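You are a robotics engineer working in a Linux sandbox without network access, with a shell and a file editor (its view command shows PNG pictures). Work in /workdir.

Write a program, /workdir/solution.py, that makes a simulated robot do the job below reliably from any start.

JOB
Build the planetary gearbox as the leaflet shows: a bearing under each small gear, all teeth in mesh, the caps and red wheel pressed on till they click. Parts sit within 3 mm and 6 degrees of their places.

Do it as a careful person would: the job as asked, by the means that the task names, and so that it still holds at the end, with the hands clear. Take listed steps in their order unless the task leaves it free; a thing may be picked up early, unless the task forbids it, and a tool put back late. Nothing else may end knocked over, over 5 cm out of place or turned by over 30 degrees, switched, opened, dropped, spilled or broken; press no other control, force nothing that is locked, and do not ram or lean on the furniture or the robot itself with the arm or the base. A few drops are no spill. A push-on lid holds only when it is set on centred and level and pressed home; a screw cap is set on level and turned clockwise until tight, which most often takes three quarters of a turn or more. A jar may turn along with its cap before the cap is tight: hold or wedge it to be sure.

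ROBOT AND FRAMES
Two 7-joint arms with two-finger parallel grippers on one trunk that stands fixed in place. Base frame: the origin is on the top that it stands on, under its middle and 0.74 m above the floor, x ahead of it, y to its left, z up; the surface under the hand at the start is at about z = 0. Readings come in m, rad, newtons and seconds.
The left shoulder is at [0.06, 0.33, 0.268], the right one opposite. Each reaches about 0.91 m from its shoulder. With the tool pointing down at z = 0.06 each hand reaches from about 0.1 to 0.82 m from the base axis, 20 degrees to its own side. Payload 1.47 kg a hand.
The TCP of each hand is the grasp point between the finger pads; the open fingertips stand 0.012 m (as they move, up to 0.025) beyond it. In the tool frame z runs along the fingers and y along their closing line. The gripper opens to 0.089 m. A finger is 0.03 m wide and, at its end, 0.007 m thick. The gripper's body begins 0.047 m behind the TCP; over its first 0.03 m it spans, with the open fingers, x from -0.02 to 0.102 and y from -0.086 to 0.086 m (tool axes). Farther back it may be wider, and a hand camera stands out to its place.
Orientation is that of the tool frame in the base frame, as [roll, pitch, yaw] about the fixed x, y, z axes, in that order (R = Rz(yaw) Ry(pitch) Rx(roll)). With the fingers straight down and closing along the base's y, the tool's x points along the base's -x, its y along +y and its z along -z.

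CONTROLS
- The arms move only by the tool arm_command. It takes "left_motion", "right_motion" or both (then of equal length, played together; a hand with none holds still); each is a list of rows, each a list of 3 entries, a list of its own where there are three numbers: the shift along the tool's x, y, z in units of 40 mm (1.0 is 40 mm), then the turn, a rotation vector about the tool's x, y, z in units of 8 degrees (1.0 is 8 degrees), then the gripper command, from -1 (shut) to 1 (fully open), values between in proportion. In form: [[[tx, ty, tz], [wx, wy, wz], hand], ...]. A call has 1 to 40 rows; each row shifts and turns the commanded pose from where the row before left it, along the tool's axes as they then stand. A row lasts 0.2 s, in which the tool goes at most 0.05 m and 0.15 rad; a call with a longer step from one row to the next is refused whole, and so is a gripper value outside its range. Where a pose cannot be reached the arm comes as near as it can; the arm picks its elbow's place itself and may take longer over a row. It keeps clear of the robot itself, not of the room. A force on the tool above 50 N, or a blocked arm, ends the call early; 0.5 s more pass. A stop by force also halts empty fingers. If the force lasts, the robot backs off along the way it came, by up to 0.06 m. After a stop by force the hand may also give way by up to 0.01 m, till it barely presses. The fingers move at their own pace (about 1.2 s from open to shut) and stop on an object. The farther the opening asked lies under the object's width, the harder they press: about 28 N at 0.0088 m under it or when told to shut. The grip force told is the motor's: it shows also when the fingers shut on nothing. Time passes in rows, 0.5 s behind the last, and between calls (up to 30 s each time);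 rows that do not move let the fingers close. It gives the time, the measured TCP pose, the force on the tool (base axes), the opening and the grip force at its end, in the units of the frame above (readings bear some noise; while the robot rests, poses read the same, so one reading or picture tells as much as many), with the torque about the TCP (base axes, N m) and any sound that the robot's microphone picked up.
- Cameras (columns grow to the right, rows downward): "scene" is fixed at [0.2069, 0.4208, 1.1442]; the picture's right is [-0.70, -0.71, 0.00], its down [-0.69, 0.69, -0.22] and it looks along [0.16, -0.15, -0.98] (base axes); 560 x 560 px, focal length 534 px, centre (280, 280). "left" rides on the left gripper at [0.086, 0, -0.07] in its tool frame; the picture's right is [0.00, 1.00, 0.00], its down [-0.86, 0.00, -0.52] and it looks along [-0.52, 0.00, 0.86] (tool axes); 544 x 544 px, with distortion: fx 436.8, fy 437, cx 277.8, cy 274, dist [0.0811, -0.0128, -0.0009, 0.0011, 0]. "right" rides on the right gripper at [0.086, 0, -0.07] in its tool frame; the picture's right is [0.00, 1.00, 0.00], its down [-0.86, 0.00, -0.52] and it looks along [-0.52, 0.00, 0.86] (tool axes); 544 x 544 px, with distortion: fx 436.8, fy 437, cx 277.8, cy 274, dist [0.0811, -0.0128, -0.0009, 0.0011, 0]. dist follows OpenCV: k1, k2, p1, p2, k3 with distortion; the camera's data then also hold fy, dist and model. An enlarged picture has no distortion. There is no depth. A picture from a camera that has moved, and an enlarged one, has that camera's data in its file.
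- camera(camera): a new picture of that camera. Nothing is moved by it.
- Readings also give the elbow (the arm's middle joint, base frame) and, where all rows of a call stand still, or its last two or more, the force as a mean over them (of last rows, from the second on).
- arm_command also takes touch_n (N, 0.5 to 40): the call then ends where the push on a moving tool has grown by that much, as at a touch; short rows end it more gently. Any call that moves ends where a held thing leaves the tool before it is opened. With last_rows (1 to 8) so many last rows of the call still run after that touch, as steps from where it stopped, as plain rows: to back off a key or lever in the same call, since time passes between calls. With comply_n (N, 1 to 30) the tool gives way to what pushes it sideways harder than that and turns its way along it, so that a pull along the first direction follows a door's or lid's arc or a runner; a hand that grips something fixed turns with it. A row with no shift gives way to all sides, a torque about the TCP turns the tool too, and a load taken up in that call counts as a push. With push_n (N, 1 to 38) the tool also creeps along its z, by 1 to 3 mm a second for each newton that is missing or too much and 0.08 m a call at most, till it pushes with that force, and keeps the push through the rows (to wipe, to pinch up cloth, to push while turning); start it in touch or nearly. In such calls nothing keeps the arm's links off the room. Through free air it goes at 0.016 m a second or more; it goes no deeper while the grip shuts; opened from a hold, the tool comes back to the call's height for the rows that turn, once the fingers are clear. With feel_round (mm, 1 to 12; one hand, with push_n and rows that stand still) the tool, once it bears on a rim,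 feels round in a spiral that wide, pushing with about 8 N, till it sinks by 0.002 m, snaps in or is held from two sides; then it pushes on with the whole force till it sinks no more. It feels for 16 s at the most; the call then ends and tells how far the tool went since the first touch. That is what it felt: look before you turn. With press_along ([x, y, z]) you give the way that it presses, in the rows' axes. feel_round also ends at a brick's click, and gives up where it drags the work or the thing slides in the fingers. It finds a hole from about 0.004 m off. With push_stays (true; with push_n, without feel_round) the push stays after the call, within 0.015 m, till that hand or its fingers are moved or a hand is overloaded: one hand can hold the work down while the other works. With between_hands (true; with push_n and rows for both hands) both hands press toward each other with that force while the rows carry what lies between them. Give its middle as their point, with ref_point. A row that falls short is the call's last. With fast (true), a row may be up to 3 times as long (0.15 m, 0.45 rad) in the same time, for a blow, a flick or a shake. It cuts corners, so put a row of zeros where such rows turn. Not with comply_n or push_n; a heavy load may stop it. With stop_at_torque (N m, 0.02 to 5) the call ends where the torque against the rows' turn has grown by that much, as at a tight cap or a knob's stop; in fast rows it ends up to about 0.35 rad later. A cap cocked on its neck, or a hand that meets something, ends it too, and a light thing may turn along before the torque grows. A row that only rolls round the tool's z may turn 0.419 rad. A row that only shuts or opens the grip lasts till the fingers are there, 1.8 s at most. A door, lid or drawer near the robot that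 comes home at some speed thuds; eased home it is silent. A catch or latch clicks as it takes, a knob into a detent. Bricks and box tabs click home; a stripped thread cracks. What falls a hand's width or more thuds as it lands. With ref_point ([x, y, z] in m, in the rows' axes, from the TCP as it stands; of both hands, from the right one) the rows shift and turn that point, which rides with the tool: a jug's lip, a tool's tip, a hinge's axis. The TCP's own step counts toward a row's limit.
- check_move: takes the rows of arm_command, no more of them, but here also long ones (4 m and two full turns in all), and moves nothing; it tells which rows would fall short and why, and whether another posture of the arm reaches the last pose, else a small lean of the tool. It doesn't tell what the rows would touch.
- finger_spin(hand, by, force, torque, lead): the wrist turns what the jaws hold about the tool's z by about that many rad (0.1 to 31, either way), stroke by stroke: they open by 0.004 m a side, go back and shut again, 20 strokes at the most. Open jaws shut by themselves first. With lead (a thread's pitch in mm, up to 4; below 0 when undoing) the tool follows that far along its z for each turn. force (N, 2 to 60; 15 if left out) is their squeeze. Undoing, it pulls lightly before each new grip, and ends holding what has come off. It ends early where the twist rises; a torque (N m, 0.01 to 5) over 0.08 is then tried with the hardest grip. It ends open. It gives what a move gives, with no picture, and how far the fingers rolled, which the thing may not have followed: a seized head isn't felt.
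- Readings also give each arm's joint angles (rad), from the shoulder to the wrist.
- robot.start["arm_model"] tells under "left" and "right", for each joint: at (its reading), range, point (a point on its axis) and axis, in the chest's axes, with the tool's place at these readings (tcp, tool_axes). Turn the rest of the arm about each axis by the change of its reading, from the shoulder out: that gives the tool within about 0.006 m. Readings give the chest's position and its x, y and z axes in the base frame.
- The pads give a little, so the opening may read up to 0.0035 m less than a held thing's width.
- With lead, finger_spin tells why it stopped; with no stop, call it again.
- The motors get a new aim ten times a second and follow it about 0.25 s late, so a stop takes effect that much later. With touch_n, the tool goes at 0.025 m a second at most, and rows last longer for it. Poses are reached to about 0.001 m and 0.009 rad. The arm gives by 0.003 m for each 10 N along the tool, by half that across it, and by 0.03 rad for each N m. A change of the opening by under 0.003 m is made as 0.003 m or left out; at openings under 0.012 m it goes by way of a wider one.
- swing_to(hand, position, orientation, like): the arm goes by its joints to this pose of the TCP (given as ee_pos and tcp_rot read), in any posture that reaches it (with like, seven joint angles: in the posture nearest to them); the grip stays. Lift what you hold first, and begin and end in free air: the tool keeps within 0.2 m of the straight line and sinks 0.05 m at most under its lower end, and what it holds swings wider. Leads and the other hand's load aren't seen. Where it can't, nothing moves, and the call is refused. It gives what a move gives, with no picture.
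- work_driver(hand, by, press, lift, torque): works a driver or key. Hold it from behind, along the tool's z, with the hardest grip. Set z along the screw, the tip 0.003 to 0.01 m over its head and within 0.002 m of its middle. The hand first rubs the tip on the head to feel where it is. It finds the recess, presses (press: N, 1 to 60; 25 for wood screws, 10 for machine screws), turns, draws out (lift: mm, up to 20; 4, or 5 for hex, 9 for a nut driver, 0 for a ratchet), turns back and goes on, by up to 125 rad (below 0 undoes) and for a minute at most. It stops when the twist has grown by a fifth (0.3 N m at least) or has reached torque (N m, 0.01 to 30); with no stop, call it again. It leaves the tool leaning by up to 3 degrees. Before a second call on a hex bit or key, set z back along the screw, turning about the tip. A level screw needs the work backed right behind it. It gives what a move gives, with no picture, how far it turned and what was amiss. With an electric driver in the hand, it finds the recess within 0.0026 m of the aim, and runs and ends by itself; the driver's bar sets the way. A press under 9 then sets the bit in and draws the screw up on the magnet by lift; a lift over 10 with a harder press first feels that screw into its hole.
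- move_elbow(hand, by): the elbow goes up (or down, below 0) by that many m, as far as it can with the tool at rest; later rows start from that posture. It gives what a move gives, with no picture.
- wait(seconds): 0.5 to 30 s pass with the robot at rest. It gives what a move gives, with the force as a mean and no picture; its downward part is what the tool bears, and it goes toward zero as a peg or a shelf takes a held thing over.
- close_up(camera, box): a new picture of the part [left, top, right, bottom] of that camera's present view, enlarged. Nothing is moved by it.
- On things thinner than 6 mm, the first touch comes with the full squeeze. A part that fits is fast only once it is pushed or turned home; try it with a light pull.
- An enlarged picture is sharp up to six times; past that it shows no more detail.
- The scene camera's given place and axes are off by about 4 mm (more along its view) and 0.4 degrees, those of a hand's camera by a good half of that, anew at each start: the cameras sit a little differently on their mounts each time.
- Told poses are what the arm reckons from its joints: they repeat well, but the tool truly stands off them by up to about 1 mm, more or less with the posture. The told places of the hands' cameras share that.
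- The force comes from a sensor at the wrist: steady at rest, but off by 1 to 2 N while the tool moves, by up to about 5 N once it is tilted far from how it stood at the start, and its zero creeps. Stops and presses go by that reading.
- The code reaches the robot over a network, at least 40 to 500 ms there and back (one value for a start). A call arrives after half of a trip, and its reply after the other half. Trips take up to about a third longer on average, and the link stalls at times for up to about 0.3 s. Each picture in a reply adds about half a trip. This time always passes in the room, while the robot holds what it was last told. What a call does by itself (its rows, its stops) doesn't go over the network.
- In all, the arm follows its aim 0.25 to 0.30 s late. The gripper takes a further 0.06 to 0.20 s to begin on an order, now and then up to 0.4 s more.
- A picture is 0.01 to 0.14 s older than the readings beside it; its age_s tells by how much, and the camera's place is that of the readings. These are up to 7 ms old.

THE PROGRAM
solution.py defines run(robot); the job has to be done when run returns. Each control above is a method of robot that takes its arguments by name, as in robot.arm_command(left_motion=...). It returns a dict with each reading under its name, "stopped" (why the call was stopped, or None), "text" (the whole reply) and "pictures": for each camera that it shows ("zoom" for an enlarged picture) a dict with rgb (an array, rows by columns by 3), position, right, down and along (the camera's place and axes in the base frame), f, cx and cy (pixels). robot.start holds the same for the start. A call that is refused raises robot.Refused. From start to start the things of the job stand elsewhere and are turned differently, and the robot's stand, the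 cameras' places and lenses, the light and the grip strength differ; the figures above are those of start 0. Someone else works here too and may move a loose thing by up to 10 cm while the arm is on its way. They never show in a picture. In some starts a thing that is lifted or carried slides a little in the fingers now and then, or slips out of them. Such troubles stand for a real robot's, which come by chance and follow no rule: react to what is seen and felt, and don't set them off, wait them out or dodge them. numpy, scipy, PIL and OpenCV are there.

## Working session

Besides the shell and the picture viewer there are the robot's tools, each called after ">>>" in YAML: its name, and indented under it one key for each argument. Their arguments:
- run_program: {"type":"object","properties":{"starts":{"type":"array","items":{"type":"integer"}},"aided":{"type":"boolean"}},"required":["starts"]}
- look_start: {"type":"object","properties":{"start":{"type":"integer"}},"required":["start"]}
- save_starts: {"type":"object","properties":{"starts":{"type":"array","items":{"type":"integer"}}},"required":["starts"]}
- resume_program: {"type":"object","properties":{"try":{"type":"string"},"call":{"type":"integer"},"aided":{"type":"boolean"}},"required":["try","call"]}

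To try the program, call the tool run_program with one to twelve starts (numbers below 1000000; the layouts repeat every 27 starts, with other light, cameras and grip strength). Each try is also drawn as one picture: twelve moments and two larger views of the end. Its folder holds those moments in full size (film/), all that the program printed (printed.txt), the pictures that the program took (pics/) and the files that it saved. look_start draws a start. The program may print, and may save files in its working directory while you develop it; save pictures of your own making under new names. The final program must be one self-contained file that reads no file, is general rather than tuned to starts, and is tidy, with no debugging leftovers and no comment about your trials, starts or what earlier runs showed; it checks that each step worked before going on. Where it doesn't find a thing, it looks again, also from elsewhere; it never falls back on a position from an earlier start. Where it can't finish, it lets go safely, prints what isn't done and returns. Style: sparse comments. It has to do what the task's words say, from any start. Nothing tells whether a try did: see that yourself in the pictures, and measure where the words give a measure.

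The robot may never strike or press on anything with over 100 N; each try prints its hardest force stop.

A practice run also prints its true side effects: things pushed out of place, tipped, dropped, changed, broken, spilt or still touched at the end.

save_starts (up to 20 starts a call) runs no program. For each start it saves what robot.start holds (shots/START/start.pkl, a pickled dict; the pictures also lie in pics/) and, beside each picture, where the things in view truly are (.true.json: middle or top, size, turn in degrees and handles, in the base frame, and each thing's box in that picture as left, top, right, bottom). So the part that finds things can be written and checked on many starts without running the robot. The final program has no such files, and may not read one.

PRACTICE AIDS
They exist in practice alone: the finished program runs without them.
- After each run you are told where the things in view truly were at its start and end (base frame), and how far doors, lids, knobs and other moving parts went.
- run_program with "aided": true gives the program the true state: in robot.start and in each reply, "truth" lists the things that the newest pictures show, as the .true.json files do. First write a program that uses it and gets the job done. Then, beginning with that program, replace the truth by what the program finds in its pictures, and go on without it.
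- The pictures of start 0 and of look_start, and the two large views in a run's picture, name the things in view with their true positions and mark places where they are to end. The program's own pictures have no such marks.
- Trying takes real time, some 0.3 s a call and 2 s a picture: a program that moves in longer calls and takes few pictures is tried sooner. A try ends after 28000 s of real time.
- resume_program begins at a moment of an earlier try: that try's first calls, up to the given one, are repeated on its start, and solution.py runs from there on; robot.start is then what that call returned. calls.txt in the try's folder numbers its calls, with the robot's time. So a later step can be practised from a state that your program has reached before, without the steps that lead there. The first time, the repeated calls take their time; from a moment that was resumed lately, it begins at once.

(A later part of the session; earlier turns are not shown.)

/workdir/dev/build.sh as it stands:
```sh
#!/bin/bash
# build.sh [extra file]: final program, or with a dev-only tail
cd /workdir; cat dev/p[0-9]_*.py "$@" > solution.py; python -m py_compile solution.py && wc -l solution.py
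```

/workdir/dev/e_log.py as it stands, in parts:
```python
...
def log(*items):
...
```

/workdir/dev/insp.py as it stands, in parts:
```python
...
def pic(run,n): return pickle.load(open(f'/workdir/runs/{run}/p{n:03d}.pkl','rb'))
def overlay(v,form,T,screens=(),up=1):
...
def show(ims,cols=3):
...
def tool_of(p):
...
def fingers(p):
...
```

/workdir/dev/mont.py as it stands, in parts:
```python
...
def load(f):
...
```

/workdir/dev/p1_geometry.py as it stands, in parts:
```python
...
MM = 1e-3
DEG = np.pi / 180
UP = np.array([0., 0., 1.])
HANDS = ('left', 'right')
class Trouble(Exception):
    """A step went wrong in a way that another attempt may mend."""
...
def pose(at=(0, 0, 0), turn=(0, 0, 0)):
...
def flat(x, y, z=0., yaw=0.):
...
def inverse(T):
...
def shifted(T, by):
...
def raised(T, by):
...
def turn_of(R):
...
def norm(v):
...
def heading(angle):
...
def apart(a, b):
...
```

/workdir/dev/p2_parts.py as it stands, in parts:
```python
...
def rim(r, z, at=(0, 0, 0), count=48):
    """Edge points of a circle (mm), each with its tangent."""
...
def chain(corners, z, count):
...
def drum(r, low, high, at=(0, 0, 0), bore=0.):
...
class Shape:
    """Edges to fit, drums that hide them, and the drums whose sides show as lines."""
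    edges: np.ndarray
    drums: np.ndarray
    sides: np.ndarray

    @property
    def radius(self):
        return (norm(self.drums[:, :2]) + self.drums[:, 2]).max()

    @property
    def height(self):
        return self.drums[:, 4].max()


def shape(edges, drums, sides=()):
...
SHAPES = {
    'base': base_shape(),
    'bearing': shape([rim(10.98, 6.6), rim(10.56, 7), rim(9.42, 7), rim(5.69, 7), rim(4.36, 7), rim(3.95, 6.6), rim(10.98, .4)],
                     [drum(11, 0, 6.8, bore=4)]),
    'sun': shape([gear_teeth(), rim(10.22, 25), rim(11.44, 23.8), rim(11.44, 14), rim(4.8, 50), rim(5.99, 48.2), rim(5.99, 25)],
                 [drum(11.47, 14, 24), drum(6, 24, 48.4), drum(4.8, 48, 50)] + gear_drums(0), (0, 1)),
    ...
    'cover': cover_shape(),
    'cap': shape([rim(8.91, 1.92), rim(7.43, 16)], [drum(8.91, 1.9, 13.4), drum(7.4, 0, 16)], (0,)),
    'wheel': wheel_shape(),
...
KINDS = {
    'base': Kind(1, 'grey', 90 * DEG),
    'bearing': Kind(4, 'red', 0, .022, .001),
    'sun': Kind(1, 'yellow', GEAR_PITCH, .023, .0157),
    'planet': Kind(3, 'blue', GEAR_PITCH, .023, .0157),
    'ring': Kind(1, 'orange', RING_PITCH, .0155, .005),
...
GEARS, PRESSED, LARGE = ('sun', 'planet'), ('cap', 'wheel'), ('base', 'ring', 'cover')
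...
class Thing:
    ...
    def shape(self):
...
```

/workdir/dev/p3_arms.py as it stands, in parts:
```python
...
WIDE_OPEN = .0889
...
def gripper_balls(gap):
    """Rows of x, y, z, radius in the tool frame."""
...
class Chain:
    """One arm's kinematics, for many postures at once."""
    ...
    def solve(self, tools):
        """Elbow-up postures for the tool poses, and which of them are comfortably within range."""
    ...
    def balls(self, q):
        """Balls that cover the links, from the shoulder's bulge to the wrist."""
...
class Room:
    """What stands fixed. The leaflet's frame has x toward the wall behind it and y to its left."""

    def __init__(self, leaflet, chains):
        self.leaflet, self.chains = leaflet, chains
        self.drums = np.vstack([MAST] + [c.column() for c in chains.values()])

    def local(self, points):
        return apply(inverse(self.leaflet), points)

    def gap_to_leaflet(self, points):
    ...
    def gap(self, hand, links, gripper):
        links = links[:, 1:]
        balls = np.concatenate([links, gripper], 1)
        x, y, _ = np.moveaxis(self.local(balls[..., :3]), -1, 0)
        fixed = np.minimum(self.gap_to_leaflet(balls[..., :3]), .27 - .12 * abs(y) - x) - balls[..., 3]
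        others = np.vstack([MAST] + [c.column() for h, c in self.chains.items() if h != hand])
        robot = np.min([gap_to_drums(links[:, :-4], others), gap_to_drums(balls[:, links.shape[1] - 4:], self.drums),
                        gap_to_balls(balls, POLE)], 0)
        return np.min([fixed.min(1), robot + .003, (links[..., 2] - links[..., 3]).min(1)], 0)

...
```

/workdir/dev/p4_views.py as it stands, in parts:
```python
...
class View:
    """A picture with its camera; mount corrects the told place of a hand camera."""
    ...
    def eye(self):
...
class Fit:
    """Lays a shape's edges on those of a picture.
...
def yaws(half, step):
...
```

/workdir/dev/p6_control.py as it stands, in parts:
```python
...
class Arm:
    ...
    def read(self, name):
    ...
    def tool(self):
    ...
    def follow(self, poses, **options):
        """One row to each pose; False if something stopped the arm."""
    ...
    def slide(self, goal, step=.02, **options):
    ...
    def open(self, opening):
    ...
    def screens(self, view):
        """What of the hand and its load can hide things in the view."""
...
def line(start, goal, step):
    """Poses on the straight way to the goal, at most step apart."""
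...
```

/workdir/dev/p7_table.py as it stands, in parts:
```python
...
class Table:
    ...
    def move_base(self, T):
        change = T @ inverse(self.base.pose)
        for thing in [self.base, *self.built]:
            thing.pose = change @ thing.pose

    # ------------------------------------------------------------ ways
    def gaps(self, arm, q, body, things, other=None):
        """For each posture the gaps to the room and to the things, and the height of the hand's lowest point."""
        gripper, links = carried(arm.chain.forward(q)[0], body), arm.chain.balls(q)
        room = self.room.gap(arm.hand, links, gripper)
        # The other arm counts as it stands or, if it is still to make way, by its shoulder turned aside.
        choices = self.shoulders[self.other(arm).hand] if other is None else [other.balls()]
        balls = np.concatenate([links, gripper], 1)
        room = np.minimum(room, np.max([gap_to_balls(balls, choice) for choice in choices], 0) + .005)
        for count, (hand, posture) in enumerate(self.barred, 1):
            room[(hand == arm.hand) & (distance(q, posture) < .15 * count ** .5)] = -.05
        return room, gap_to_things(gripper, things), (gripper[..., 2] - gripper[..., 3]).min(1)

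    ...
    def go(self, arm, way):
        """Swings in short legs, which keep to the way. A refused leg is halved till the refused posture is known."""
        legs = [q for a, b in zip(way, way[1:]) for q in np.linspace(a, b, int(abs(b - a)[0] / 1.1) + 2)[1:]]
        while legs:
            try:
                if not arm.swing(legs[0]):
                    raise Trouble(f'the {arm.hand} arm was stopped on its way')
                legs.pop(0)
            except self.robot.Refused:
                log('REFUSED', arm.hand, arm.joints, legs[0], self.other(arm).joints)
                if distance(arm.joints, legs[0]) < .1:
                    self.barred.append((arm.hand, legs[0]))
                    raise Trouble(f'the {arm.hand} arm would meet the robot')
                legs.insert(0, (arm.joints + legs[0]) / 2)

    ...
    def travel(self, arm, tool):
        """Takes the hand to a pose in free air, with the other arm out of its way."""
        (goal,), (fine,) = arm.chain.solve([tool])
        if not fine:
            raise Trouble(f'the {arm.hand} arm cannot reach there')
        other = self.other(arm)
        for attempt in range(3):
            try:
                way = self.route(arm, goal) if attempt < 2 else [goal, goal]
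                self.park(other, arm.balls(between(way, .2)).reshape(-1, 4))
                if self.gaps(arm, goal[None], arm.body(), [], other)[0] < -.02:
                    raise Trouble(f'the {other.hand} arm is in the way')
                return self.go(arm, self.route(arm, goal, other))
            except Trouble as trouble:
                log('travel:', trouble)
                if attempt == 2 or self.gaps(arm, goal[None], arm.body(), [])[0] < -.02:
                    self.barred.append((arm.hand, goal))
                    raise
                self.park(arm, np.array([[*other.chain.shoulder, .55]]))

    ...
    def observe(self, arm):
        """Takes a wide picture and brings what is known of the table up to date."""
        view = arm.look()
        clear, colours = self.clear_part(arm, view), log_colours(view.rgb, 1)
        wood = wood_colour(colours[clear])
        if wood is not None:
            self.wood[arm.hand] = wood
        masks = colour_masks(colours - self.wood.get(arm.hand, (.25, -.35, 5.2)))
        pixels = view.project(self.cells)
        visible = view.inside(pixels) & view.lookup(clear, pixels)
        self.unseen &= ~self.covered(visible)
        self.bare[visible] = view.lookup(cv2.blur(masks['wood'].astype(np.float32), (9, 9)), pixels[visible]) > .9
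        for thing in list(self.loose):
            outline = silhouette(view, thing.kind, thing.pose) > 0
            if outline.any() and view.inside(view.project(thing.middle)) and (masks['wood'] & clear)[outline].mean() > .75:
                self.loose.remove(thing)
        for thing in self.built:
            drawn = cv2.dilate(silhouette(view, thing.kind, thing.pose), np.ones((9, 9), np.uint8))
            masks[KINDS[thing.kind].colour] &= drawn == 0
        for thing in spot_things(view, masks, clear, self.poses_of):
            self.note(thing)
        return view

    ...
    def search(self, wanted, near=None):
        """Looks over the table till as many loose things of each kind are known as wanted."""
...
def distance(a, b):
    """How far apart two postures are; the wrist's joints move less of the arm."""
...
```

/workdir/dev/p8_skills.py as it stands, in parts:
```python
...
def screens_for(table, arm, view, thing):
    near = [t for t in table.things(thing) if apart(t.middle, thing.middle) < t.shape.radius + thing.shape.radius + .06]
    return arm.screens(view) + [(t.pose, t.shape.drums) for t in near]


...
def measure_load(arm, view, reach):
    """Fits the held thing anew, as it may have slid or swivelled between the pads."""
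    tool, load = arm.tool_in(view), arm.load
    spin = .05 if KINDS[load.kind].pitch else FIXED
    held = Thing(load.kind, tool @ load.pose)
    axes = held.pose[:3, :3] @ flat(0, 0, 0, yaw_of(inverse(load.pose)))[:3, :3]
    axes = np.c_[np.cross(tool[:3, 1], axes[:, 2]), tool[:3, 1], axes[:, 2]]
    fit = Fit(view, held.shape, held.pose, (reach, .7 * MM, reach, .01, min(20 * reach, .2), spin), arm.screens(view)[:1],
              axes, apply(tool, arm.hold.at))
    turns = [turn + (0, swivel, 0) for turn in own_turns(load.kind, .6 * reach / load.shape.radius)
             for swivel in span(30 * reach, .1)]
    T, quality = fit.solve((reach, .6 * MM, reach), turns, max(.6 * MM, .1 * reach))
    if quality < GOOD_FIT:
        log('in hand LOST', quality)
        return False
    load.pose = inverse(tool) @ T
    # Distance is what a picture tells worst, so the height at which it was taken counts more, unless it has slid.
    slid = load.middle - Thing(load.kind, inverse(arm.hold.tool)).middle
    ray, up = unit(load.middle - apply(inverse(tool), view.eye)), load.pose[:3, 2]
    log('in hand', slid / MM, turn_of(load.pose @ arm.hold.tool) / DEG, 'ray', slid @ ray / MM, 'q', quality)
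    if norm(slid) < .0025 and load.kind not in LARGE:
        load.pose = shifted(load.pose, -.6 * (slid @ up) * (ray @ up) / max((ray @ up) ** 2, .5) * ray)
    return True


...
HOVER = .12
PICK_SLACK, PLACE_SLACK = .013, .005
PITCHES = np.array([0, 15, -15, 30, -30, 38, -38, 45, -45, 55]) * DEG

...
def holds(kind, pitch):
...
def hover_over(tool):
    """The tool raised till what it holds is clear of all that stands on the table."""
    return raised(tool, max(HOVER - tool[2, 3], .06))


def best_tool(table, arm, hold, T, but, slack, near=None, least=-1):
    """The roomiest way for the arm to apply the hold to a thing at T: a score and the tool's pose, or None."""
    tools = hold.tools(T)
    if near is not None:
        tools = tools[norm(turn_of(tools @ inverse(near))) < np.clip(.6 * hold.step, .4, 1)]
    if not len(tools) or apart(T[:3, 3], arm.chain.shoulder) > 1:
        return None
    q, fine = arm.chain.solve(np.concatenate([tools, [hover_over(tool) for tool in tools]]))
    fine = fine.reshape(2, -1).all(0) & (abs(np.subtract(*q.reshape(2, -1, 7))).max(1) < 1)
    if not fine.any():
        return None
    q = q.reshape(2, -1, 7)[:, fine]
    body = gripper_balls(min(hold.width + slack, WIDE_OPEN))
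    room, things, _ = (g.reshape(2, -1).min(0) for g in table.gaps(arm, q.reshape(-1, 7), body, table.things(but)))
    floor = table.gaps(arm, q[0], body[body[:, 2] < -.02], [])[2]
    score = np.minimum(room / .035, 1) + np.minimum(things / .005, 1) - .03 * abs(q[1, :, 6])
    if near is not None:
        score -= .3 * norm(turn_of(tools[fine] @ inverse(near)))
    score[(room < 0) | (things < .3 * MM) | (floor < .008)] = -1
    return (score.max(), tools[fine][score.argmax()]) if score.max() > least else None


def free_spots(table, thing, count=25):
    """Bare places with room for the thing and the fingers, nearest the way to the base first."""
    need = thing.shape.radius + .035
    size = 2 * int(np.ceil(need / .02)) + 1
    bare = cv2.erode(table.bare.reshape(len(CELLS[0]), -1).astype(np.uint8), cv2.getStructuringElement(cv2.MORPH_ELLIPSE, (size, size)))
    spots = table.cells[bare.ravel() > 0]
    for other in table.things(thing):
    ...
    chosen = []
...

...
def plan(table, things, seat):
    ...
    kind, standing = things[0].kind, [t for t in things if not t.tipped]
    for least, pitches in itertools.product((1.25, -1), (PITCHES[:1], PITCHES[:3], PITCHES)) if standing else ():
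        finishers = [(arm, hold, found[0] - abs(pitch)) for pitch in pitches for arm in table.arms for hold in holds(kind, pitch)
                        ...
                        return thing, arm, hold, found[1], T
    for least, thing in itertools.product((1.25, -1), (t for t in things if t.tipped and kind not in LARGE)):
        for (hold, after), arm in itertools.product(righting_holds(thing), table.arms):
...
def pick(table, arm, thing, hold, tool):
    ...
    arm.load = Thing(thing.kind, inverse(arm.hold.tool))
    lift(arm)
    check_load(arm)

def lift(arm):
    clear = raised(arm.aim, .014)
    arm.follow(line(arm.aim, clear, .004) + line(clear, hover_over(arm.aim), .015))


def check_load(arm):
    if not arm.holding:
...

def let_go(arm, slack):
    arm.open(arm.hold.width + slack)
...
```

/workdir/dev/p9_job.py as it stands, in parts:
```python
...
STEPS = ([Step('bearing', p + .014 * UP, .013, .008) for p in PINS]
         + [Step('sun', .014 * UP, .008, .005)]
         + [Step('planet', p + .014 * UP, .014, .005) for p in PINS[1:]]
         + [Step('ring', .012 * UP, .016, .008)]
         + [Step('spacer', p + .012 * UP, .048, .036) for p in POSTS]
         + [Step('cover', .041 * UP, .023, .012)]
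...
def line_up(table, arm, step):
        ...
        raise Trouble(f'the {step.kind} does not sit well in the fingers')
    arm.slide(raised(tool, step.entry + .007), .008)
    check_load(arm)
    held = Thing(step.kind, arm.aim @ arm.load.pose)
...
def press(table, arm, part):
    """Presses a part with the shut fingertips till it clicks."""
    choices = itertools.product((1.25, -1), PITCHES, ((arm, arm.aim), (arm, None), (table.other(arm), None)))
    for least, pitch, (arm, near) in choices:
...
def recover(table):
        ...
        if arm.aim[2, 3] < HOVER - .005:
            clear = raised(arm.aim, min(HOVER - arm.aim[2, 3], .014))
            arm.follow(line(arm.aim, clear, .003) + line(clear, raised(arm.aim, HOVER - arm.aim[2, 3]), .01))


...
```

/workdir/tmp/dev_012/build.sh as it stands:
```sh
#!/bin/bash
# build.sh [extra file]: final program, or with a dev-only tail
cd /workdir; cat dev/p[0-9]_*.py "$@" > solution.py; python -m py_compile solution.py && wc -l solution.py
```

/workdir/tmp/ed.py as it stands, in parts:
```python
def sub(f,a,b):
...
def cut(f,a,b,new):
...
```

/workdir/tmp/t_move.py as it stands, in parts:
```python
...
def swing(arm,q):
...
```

```bash
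cd /workdir; cat > tmp/an3.py <<'E'
import sys,re,glob,numpy as np
from collections import defaultdict
np.set_printoptions(precision=2,suppress=True,linewidth=220)
vec=lambda l:[[*map(float,m.split(','))] for m in re.findall(r'\[([-\d.,]+)\]',l)]
R=defaultdict(list)
for f in sorted(glob.glob(f'/workdir/runs/{sys.argv[1]}*/log.txt')):
    cur={}
    for l in open(f):
        w=l.split('] ',1)[1].split()
        if w[0]=='----': kind=w[1]
        if w[0]=='plan': hand=w[1]
        if w[:2]==['in','hand'] and w[2]!='LOST': cur['slid']=vec(l)[0]
        if w[0] in('lowered','again'): cur['dev']=vec(l)[0]; cur['f']=vec(l)[1]; cur['h']=float(w[1]); cur.setdefault('h0',float(w[1]))
        if w[0]=='seated': R[kind].append((f.split('/')[-2][-2:]+hand[0],np.r_[cur['slid'],cur['dev'][:2],cur['f'][:2],cur['h0']])); cur={}
for k,v in R.items():
    a=np.array([x for _,x in v]); print(k.ljust(8),len(a),'slid',a[:,:3].mean(0),a[:,:3].std(0),'dev',a[:,3:5].mean(0),a[:,3:5].std(0),'f',a[:,5:7].mean(0),'stuck',(a[:,7]>2).mean().round(2))
for k in sys.argv[2:]:
    for n,x in R[k]: print(n,x)
E
python tmp/an3.py 014 cap
```

```text
bearing  48 slid [0.08 0.06 0.12] [0.4  0.37 0.24] dev [ 0.22 -0.04] [0.27 0.27] f [-0.26 -0.1 ] stuck 0.17
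sun      12 slid [-0.24  0.    0.3 ] [0.36 0.4  0.16] dev [ 0.31 -0.1 ] [0.32 0.31] f [-0.31 -0.08] stuck 0.25
planet   35 slid [-0.62 -0.    0.49] [0.42 0.37 0.37] dev [0.24 0.02] [0.38 0.28] f [-0.37 -0.14] stuck 0.34
ring     11 slid [ 0.12 -0.05  0.05] [0.28 0.46 0.16] dev [ 0.21 -0.11] [0.52 0.49] f [-0.21 -0.32] stuck 0.0
spacer   44 slid [-0.05 -0.03  0.26] [0.47 0.4  0.37] dev [ 0.22 -0.04] [0.35 0.33] f [ 0.02 -0.  ] stuck 0.0
cover    11 slid [ 0.12 -0.09 -0.06] [0.32 0.45 0.19] dev [0.21 0.13] [0.28 0.34] f [-0.22 -0.05] stuck 0.18
cap      42 slid [-0.44 -0.02  1.3 ] [0.37 0.49 0.3 ] dev [0.76 0.11] [0.35 0.31] f [ 0.53 -0.01] stuck 0.21
wheel    9 slid [-0.05  0.11  0.25] [0.35 0.33 0.14] dev [ 0.24 -0.09] [0.43 0.35] f [-0.05 -0.08] stuck 0.0
28l [-0.8  -0.16  1.58  0.65  0.46  0.44  0.79  0.24]
28l [-0.32 -0.46  1.53  0.79  0.41  0.15 -0.52  9.42]
28l [ 0.38 -0.6   0.99  0.57  0.41  0.08  0.38  0.15]
28l [-0.6   0.22  1.55  0.81 -0.33  0.48 -0.77  8.68]
35l [-1.06  0.25  1.44  1.17 -0.01  2.11  2.74  8.91]
35l [-0.64 -0.58  1.48  0.18 -0.13  0.22  0.02  0.06]
35r [-0.54 -0.1   1.24  0.68 -0.13 -0.5  -0.02 -0.3 ]
35r [ 0.03  1.06  1.06  0.65  0.24  1.36 -1.83  6.72]
42r [-0.28 -0.36  1.05  0.83  0.06  0.23  0.55 -0.1 ]
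42r [-0.03 -0.9   1.25  1.    0.2   0.41 -0.05  0.51]
42r [-0.5  -0.21  1.1   0.82 -0.15  0.83  0.41  7.35]
42r [-0.77  0.76  1.55  1.12  0.45  0.76 -0.41  0.24]
50r [-0.04  0.68  1.31  0.87  0.06  0.39 -0.14  0.4 ]
50l [ 0.58 -0.6   1.46  0.94  0.79  0.36  0.    0.12]
50r [ 0.02 -0.06  1.15  1.14 -0.05  1.14 -0.28 -0.23]
54r [-0.85  0.21  1.33  1.18  0.11  0.76 -0.37  0.15]
54r [-0.05  0.27  1.02  0.16  0.27  0.35  0.24 -0.25]
54l [-0.24  0.14  1.15  0.68 -0.32 -0.18  0.14 -0.31]
54l [-0.73  1.06  1.32  0.85  0.8   0.45 -0.29  8.42]
55r [-0.75 -0.59  1.34  1.09 -0.26  0.79  0.87  0.66]
55r [-0.74 -0.52  1.24  0.67  0.07  0.11 -0.26  0.81]
55l [ 0.05 -0.03  0.49  1.04  0.19 -0.83 -0.13 -0.71]
55r [-0.58 -0.5   0.39  0.07  0.01 -0.09  0.04 -0.64]
56l [-0.42  0.28  1.85  0.24 -0.25  0.05  0.28 -0.26]
56r [-0.35  0.35  1.42  0.92  0.25  2.31 -0.72  8.36]
56l [-0.21 -0.99  1.76  1.22  0.4   0.9  -0.22  6.81]
56l [-0.31  0.12  1.31  1.31 -0.07  0.96 -0.3   0.54]
59l [-0.51 -0.1   1.87  1.59 -0.07 -0.28  1.73  0.69]
59l [-1.06 -0.2   1.59  0.66  0.29 -1.   -0.73  0.27]
59r [-0.82 -0.54  1.52  0.91 -0.17  1.45 -0.77  7.35]
60r [-0.44  0.65  1.16  0.25  0.28  3.02 -0.78  0.36]
60l [-0.28  0.13  1.24  0.32  0.68 -0.24  0.56  0.51]
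60l [-0.01 -0.16  1.33  1.01  0.09  0.27  1.34 -0.51]
60r [-0.82 -0.46  1.27  0.8  -0.12  1.12 -0.25 -0.03]
65l [-0.94  0.15  0.98  1.02 -0.14  0.69 -0.35 -0.12]
65l [-0.68  0.24  0.99  0.65 -0.14  0.71  0.02  0.59]
65l [-0.64  0.13  1.47  1.08 -0.06  1.05  0.51 -0.22]
65l [-0.35  0.23  1.24  0.24  0.88  0.18  0.25 -0.12]
66r [-0.32 -0.27  1.36  0.7  -0.15  1.18 -0.63  0.25]
66r [-0.37  0.82  1.11  0.13 -0.14 -0.67 -0.03  0.13]
66r [-0.41  0.37  1.38  0.8  -0.08  0.94 -0.68 -0.2 ]
66l [-1.09 -0.45  1.8   0.32 -0.21 -0.11 -0.8   0.21]
```

```bash
cd /workdir; export OMP_NUM_THREADS=1 OPENBLAS_NUM_THREADS=1; cat > tmp/i7.py <<'E'
exec(open('/workdir/dev/insp.py').read())
ims=[]
for run,n in (('014_start35',108),('014_start28',115),('014_start54',123)):
    p=pic(run,n); v=View(p); tool,g=tool_of(p)
    T=tool@inverse(holds('cap',0)[0].tool)
    T2,q=Fit(v,SHAPES['cap'],T,(.003,.003,.005,.01,.01,1e-6),fingers(p)).solve((.003,.003,.003))
    im=cv2.convertScaleAbs(v.rgb,alpha=2.2); v.rgb=im
    ims+=[im,overlay(v,SHAPES['cap'],T2,fingers(p))]
show(ims[::2]+ims[1::2],3)
E
python tmp/i7.py
```

```text
(no output)
```

View /workdir/tmp/a.png

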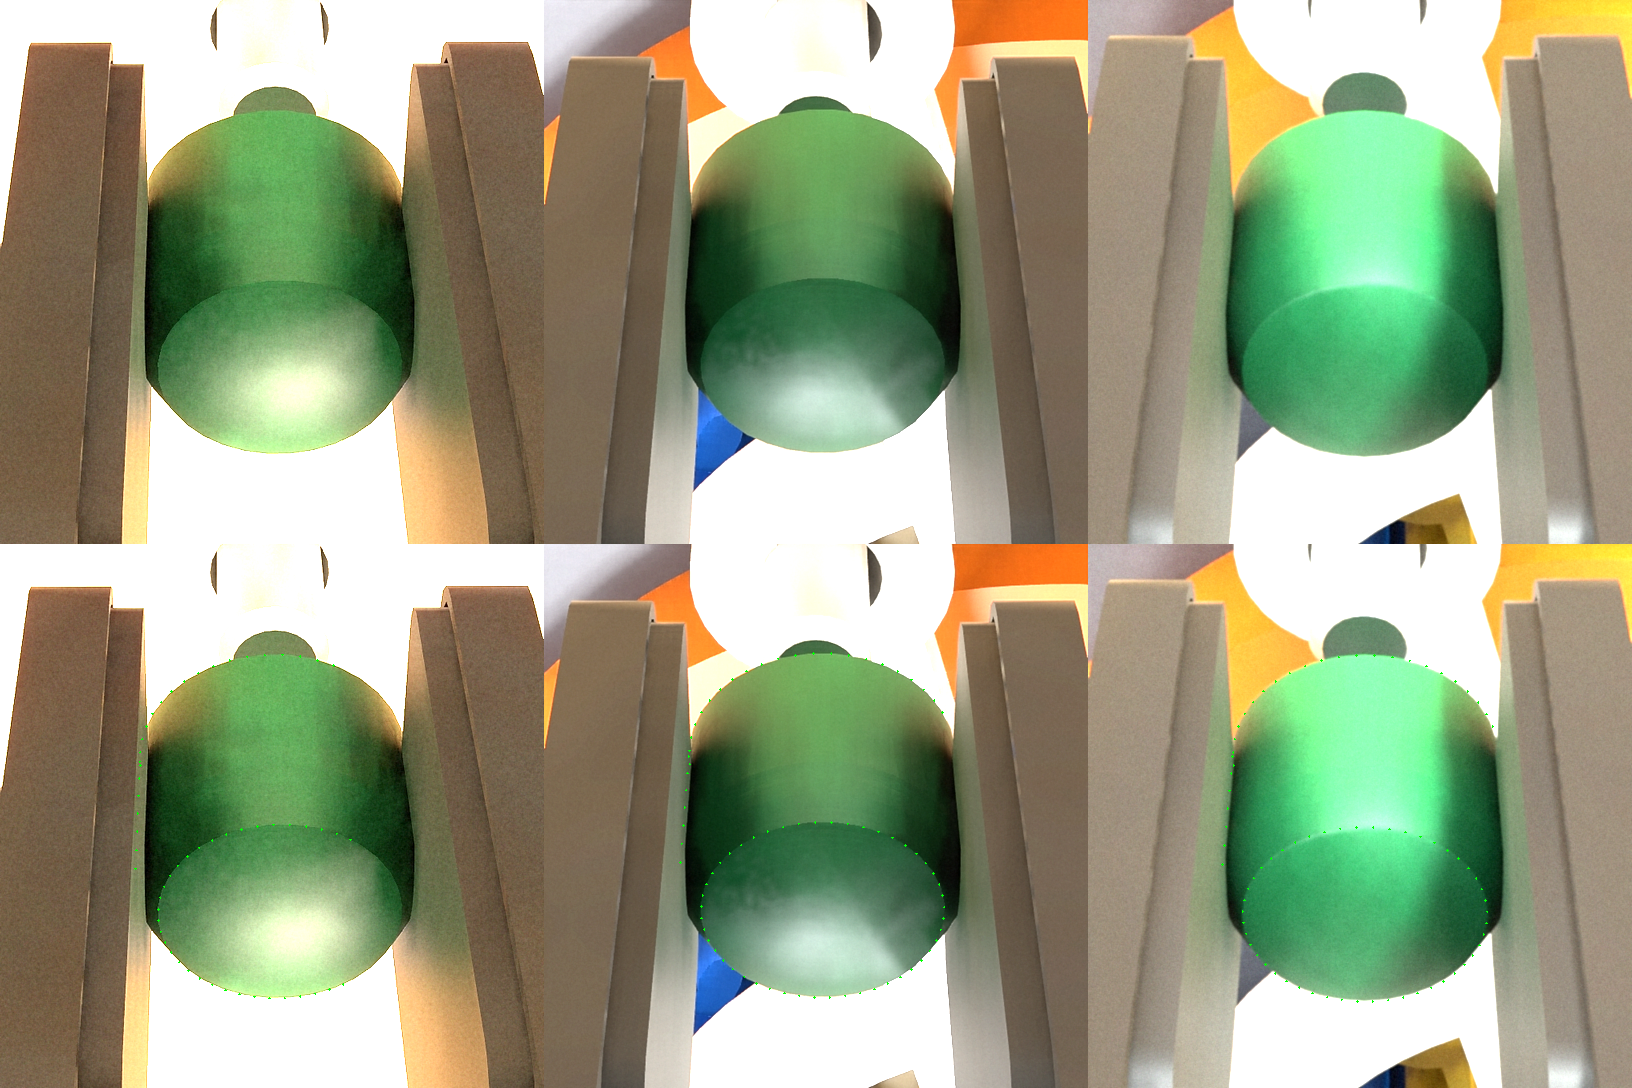

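```bash
cd /workdir; export OMP_NUM_THREADS=1 OPENBLAS_NUM_THREADS=1; cat > tmp/i8.py <<'E'
exec(open('/workdir/dev/insp.py').read())
import re,glob
from collections import defaultdict
vec=lambda l:[np.array([*map(float,m.split(','))]) for m in re.findall(r'\[([-\d.,]+)\]',l)]
R=defaultdict(list)
for f in sorted(glob.glob('/workdir/runs/014*/log.txt')):
    run=f.split('/')[-2]; M={}
    for l in open(f):
        n=int(re.search(r' p(\d+)\]',l)[1]); w=l.split('] ',1)[1].split()
        if w[0]=='calibrated': x=vec(l)[0]*MM; M[w[1]]=pose(x[:3],x[3:6])
        if w[0]=='plan': hand=w[1]; pitch=float(w[-3])
        if w[0]=='measured' and w[1] in('cap','planet','spacer','wheel','sun') and hand in M and pitch<1:
            p=pic(run,n); v=View(p,M[hand]); m=vec(l)[0]*MM; k=w[1]
            T,q=Fit(v,SHAPES[k],flat(*m[:2],0,float(w[4])*DEG),(.005,.005,.005,1e-4,1e-4,.1 if KINDS[k].pitch else 1e-6),fingers(p)).solve()
            R[k].append((T[2,3]/MM,q,norm(v.eye-m)))
for k,v in R.items(): print(k,len(v),np.median(v,0),np.std(v,0))
E
python tmp/i8.py
```

```text
sun 12 [0.06 0.89 0.19] [0.2  0.04 0.  ]
planet 40 [0.05 0.88 0.2 ] [0.17 0.03 0.  ]
spacer 43 [0.2  0.92 0.19] [0.22 0.04 0.  ]
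cap 40 [0.04 0.92 0.2 ] [0.27 0.04 0.  ]
wheel 9 [-0.02  0.95  0.2 ] [0.11 0.02 0.  ]
```

```bash
cd /workdir; cat runs/014*/log.txt | awk '/----/{k=$5} /pressed/{print k,$5,$6}' | sed 's/[][]//g; s/,/ /g' | awk '{s[$1]+=$4;n[$1]++} END{for(k in s) print k,s[k]/n[k],n[k]}'; cat runs/014*/log.txt | awk '/----/{k=$5} /set down/{print k,$6}' | sort | tr '\n' ' '; echo; sed -n '/\[101 /,/\[116 /p' runs/014_start65/log.txt | cut -c1-150; grep -A22 "not between" runs/014_start{55,60,66}/log.txt -B3 -h| cut -c1-130 | grep -v "in hand\|base \[\|lowered\|seated" | head -50
```

```text
cap -0.327937 63
wheel 0.0718182 11
bearing -0.30 bearing -0.35 bearing 0.34 cap -0.19 cap -0.41 cap -0.65 cap -0.75 cap -0.95 cap -1.05 cap -1.15 cap -1.29 cap -1.32 cover -0.49 planet -0.02 planet -0.04 planet -0.04 planet -0.14 planet -0.16 planet -0.18 planet -0.43 planet -0.64 spacer -0.05 spacer -0.11 spacer -0.12 spacer -0.15 spacer -0.16 spacer -0.23 spacer 0.13 spacer 0.26 spacer 0.73 spacer 0.75 sun -0.11 sun 0.02 sun 0.12 sun 0.35 wheel -0.18 wheel -0.39 
[101 202s p33] lowered 0.22 [0.44,-0.43,-0.22] [0.12,0.19,-0.70]
[104 206s p34] seated [0.17,0.16,-0.08] [-0.01,0.19,0.00] q 0.91
[104 206s p34] ---- bearing 0
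[104 206s p34] plan left [597.05,326.82,15.40] False pitch 0.00 lean 0.00
[108 209s p36] measured bearing [597.13,326.82,15.13] yaw -0.00 lean 0.09 n 1 q 0.96
[111 215s p36] closed 21.60 [0.04,-0.04,-0.19] [-0.10,-0.30,0.60]
[114 220s p37] base [0.05,-0.15,0.06] [-0.38,-0.58,0.51] z -0.05 q 0.84
[114 220s p37] in hand [-0.33,0.14,2.90] [-0.05,0.18,0.00] ray 2.38 q 0.91
[116 223s p38] in hand [0.04,0.11,2.41] [-0.04,-0.24,-0.00] ray 1.77 q 0.93
[176 361s p52] plan left [158.42,562.18,12.40] False pitch 0.00 lean 0.00
[181 367s p54] measured planet [156.51,563.11,12.48] yaw -1.76 lean 0.08 n 1 q 0.89
[184 375s p54] closed 0.00 [0.18,-0.37,-0.02] [-0.60,0.00,0.40]
[185 376s p54] TROUBLE the planet is not between the fingers
[186 379s p54] ---- planet 1
[186 379s p54] plan left [156.51,563.11,12.48] False pitch 0.08 lean 0.08
[189 381s p55] TROUBLE the planet is no longer there
[189 381s p55] ---- planet 2
[189 381s p55] plan left [213.92,544.85,12.40] False pitch 0.00 lean 0.00
[193 384s p57] measured planet [213.54,545.34,12.49] yaw -4.35 lean 0.09 n 1 q 0.90
[196 392s p57] closed 21.20 [-0.56,0.01,0.27] [-0.70,-0.30,0.80]
[207 409s p61] ---- planet 0
[207 409s p61] plan left [399.37,578.95,12.40] True pitch 0.00 lean 0.00
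[211 414s p63] measured planet [395.84,578.76,12.53] yaw -11.60 lean 0.12 n 1 q 0.92
[214 422s p63] closed 21.60 [-0.21,-0.00,-0.08] [-0.50,0.30,0.70]
[220 435s p64] set down -0.64 drop 0.00
[223 440s p64] ---- planet 1
[223 440s p64] plan right [437.12,151.28,12.40] False pitch 0.00 lean 0.00
[229 447s p66] measured planet [438.46,151.98,12.39] yaw -79.39 lean 0.08 n 1 q 0.96
[232 456s p66] closed 22.80 [0.06,0.35,0.67] [0.40,-0.10,0.30]
--
[306 562s p87] plan left [291.54,589.91,12.40] False pitch 0.00 lean 0.00
[314 573s p89] measured planet [290.13,591.55,12.59] yaw 16.77 lean 0.16 n 1 q 0.90
[317 580s p89] closed 0.00 [0.31,-0.48,-0.04] [0.50,-0.60,0.50]
[318 582s p89] TROUBLE the planet is not between the fingers
[319 585s p89] ---- planet 1
[319 585s p89] plan left [290.13,591.55,12.59] False pitch 0.16 lean 0.16
[322 587s p90] TROUBLE the planet is no longer there
[322 587s p90] ---- planet 2
[330 601s p94] plan left [353.31,650.32,12.40] False pitch 0.00 lean 0.00
[334 605s p96] measured planet [354.70,651.25,12.77] yaw -13.46 lean 0.14 n 1 q 0.92
[337 611s p96] closed 22.90 [-0.37,0.22,-0.31] [0.50,-0.50,0.20]
[345 627s p98]   again -0.25 [0.12,-0.26,0.25] [-0.52,0.13,-0.60]
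[349 630s p100] ---- ring 0
[349 630s p100] plan left [280.36,472.76,8.00] False pitch 0.00 lean 0.00
[353 636s p102] measured ring [280.79,471.57,8.26] yaw 3.85 lean 0.08 n 1 q 1.02
[356 642s p102] closed 16.00 [-0.40,-0.12,-0.57] [0.20,-0.40,0.00]
--
[206 383s p64] plan right [359.72,17.35,14.50] False pitch 0.00 lean 0.00
[212 392s p66] measured spacer [358.72,15.78,14.80] yaw 0.00 lean 0.10 n 1 q 0.88
[215 399s p66] closed 0.00 [0.01,-0.30,0.01] [-0.20,0.30,1.00]
[216 401s p66] TROUBLE the spacer is not between the fingers
[217 404s p66] ---- spacer 1
[217 404s p66] plan right [358.72,15.78,14.80] False pitch 0.10 lean 0.10
[220 406s p67] TROUBLE the spacer is no longer there
[220 406s p67] ---- spacer 2
[220 406s p67] plan right [407.64,60.48,14.50] False pitch 0.00 lean 0.00
[224 409s p69] measured spacer [407.92,60.70,14.53] yaw 0.00 lean 0.09 n 1 q 0.90
[227 415s p69] closed 15.60 [-0.09,-0.31,0.38] [-0.40,0.10,0.80]
[237 437s p72] ---- spacer 0
```

```bash
cd /workdir; export OMP_NUM_THREADS=1 OPENBLAS_NUM_THREADS=1; cp -r dev tmp/dev_014; cat > tmp/e1.py <<'E'
exec(open('tmp/ed.py').read())
sub('p2',"shape([rim(8.91, 1.92), rim(7.43, 16)], [drum(8.91, 1.9, 13.4), drum(7.4, 0, 16)], (0,))","shape([rim(8.95, .95), rim(7.46, 15)], [drum(8.95, .9, 12.4), drum(7.4, 0, 15)], (0,))")
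sub('p3','''    """What stands fixed. The leaflet's frame has x toward the wall behind it and y to its left."""''','''    """What stands fixed. The leaflet's frame has x toward the wall behind it, which bears a shelf, and y to its left."""''')
sub('p3','''        x, y, _ = np.moveaxis(self.local(balls[..., :3]), -1, 0)
        fixed = np.minimum(self.gap_to_leaflet(balls[..., :3]), .27 - .12 * abs(y) - x) - balls[..., 3]
''','''        x, y, z = np.moveaxis(self.local(balls[..., :3]), -1, 0)
        walls = np.min([.27 - .12 * abs(y) - x, 1.02 - abs(y), np.maximum(-.05 - x, .74 - z)], 0)
        fixed = np.minimum(self.gap_to_leaflet(balls[..., :3]), walls) - balls[..., 3]
''')
sub('p7','''        change = T @ inverse(self.base.pose)
        for thing in [self.base, *self.built]:
            thing.pose = change @ thing.pose
''','''        for thing in self.built:
            thing.pose = T @ inverse(self.base.pose) @ thing.pose
        self.base.pose = T
''')
sub('p7','''            room[(hand == arm.hand) & (distance(q, posture) < .15 * count ** .5)] = -.05
''','''            inside = 1 - distance(q, posture) / (.15 * count ** .5)
            room = np.where((hand == arm.hand) & (inside > 0), np.minimum(room, -.006 - .014 * inside), room)
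''')
sub('p7','''                if not arm.swing(legs[0]):
                    raise Trouble(f'the {arm.hand} arm was stopped on its way')
                legs.pop(0)
''','''                arrived = arm.swing(legs[0])
                arm.check_load()
                if not arrived:
                    self.barred.append((arm.hand, arm.joints + .1 * (legs[0] - arm.joints) / distance(legs[0], arm.joints)))
                    raise Trouble(f'the {arm.hand} arm was stopped on its way')
                legs.pop(0)
''')
sub('p7','''                log('travel:', trouble)
''','''                log('travel:', trouble)
                arm.check_load()
''')
sub('p7',"if attempt == 2 or self.gaps(arm, goal[None], arm.body(), [])[0] < -.02:","if attempt == 2 or self.gaps(arm, goal[None], arm.body(), [])[0] < -.012:")
sub('p6','''    @property
    def seat(self):''','''    def check_load(self):
        if self.load and not self.holding:
            raise Trouble(f'the {self.load.kind} has slipped out')

    @property
    def seat(self):''')
cut('p8','def check_load(arm):','def let_go','')
import re
for f in ('dev/p8_skills.py','dev/p9_job.py'):
    s=open(f).read(); open(f,'w').write(s.replace('check_load(arm)','arm.check_load()'))
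sub('p8','''    return arm.screens(view) + [(t.pose, t.shape.drums) for t in near]''','''    return arm.screens(view) + [(np.eye(4), table.room.drums)] + [(t.pose, t.shape.drums) for t in near]''')
sub('p8',"if norm(slid) < .0025 and load.kind not in LARGE:","if abs(slid @ up) < 1.1 * MM and load.kind not in LARGE:")
sub('p8','''    """The tool raised till what it holds is clear of all that stands on the table."""
    return raised(tool, max(HOVER - tool[2, 3], .06))
''','''    """The tool raised till what it holds is clear of all that stands on the table; one that leans far also draws back."""
    back = -tool[:3, 2] * (1, 1, 0)
    return shifted(tool, max(HOVER - tool[2, 3], .06) * UP + .07 * back * (norm(back) > .4))


def way_up(tool):
    return [tool, raised(tool, .035), hover_over(tool)]
''')
cut('p8',"    q, fine = arm.chain.solve(np.concatenate([tools, [hover_over","def free_spots",'''    q, fine = arm.chain.solve([T for tool in tools for T in way_up(tool)])
    q = q.reshape(-1, 3, 7)
    fine = fine.reshape(-1, 3).all(1) & (np.ptp(q, axis=1).max(1) < 1)
    if not fine.any():
        return None
    q, tools, body = q[fine], tools[fine], gripper_balls(min(hold.width + slack, WIDE_OPEN))
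    room, things, _ = (g.reshape(-1, 3).min(1) for g in table.gaps(arm, q.reshape(-1, 7), body, table.things(but)))
    floor = table.gaps(arm, q[:, 0], body[body[:, 2] < -.02], [])[2]
    score = np.minimum(room / .035, 1) + np.minimum(things / .005, 1) - .03 * abs(q[:, 2, 6])
    if near is not None:
        score -= .3 * norm(turn_of(tools @ inverse(near)))
    # The balls are a little larger than the arm. What was planned gets some grace, so that a finer measurement does not upset it.
    grace = near is not None
    score[(room < -.005 - .003 * grace) | (things < .3 * MM - .5 * MM * grace) | (floor < .008 - .002 * grace)] = -1
    return (score.max(), tools[score.argmax()]) if score.max() > least else None


''')
sub('p8',"PITCHES = np.array","SCORES = (1.25, .95, -1)\nPITCHES = np.array")
sub('p8',"itertools.product((1.25, -1), (PITCHES[:1], PITCHES[:3], PITCHES))","itertools.product(SCORES, (PITCHES[:1], PITCHES[:3], PITCHES))")
sub('p8',"itertools.product((1.25, -1), (t for t in things","itertools.product(SCORES, (t for t in things")
sub('p9',"itertools.product((1.25, -1), PITCHES,","itertools.product(SCORES, PITCHES,")
sub('p8','''    clear = raised(arm.aim, .014)
    arm.follow(line(arm.aim, clear, .004) + line(clear, hover_over(arm.aim), .015))
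''','''    low, clear, high = way_up(arm.aim)
    free = raised(low, .014)
    arm.follow(line(low, free, .004) + line(free, clear, .012) + line(clear, high, .015))
''')
sub('p9','''            clear = raised(arm.aim, min(HOVER - arm.aim[2, 3], .014))
            arm.follow(line(arm.aim, clear, .003) + line(clear, raised(arm.aim, HOVER - arm.aim[2, 3]), .01))
''','''            lift(arm)
''')
sub('p9','''    arm.slide(raised(tool, step.entry + .007), .008)
''','''    low = raised(tool, step.entry + .007)
    over = raised(low, max((arm.aim - low)[2, 3] - .01, 0))
    arm.follow(line(arm.aim, over, .01) + line(over, low, .008))
''')
E
python tmp/e1.py; dev/build.sh dev/e_log.py
cat > tmp/i9.py <<'E'
exec(open('/workdir/dev/insp.py').read())
import re,glob
vec=lambda l:[np.array([*map(float,m.split(','))]) for m in re.findall(r'\[([-\d.,]+)\]',l)]
rng=np.random.default_rng(0); good=[];bad=[]
class O: pass
for run in ('014_start59','014_start54','014_start28'):
    M={}; done=0; st=pickle.load(open(f'/workdir/runs/{run}/start.pkl','rb')); room=Room(np.eye(4),{h:Chain(st,h) for h in HANDS})
    for l in open(f'/workdir/runs/{run}/log.txt'):
        n=int(re.search(r' p(\d+)\]',l)[1]); w=l.split('] ',1)[1].split()
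        if w[0]=='calibrated': x=vec(l)[0]*MM; M[w[1]]=pose(x[:3],x[3:6])
        if w[0]=='plan': hand=w[1]
        if w[0]=='seated': done+=1
        if w[0]=='base':
            p=pic(run,n); v=View(p,M.get(hand,np.eye(4))); tr=p['truth']; tr=tr['things'] if isinstance(tr,dict) else tr
            b=[t for t in tr if t['name']=='gearbox base']
            if b: B=flat(*b[0]['centre'][:2],0,b[0]['yaw']*DEG)
            tool,g=tool_of(p); k=STEPS[done].kind
            def f(B):
                sc=fingers(p)+[(tool@inverse(holds(k,0)[0].tool),SHAPES[k].drums),(np.eye(4),room.drums)]+[(B@flat(*s.at),SHAPES[s.kind].drums) for s in STEPS[:done]]
                T,q=Fit(v,SHAPES['base'],B,(.005,.005,.0003,.001,.001,.03),sc).solve((.005,.005,0),yaws(.03,.01),MM,4)
                return q,apart(T[:3,3],B[:3,3])
            good.append((float(w[-1]),*f(B)))
            for i in range(2): bad.append(f(shifted(B,rng.uniform(.02,.1)*heading(rng.uniform(0,7)))))
good=np.array(good); bad=np.array(bad); print(good[:20,:2].T); print(np.sort(bad[:,0])[-25:]); print(np.sort(bad[bad[:,1]<.003,0])[-10:])
E
python tmp/i9.py
```

```text
2036 solution.py
[[0.73 0.79 0.82 0.77 0.75 0.76 0.79 0.83 0.72 0.6  0.64 0.81 0.84 0.85 0.81 0.63 0.7  0.63 0.86 0.57]
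 [0.73 0.79 0.82 0.77 0.75 0.76 0.78 0.82 0.7  0.6  0.64 0.8  0.84 0.87 0.8  0.64 0.7  0.67 0.85 0.59]]
[0.39 0.39 0.39 0.4  0.42 0.42 0.42 0.43 0.43 0.43 0.44 0.44 0.44 0.44 0.45 0.45 0.46 0.49 0.49 0.5  0.52 0.56 0.56 0.56 0.57]
[0.2  0.21 0.22 0.27 0.29 0.3  0.31 0.35 0.4  0.44]
```

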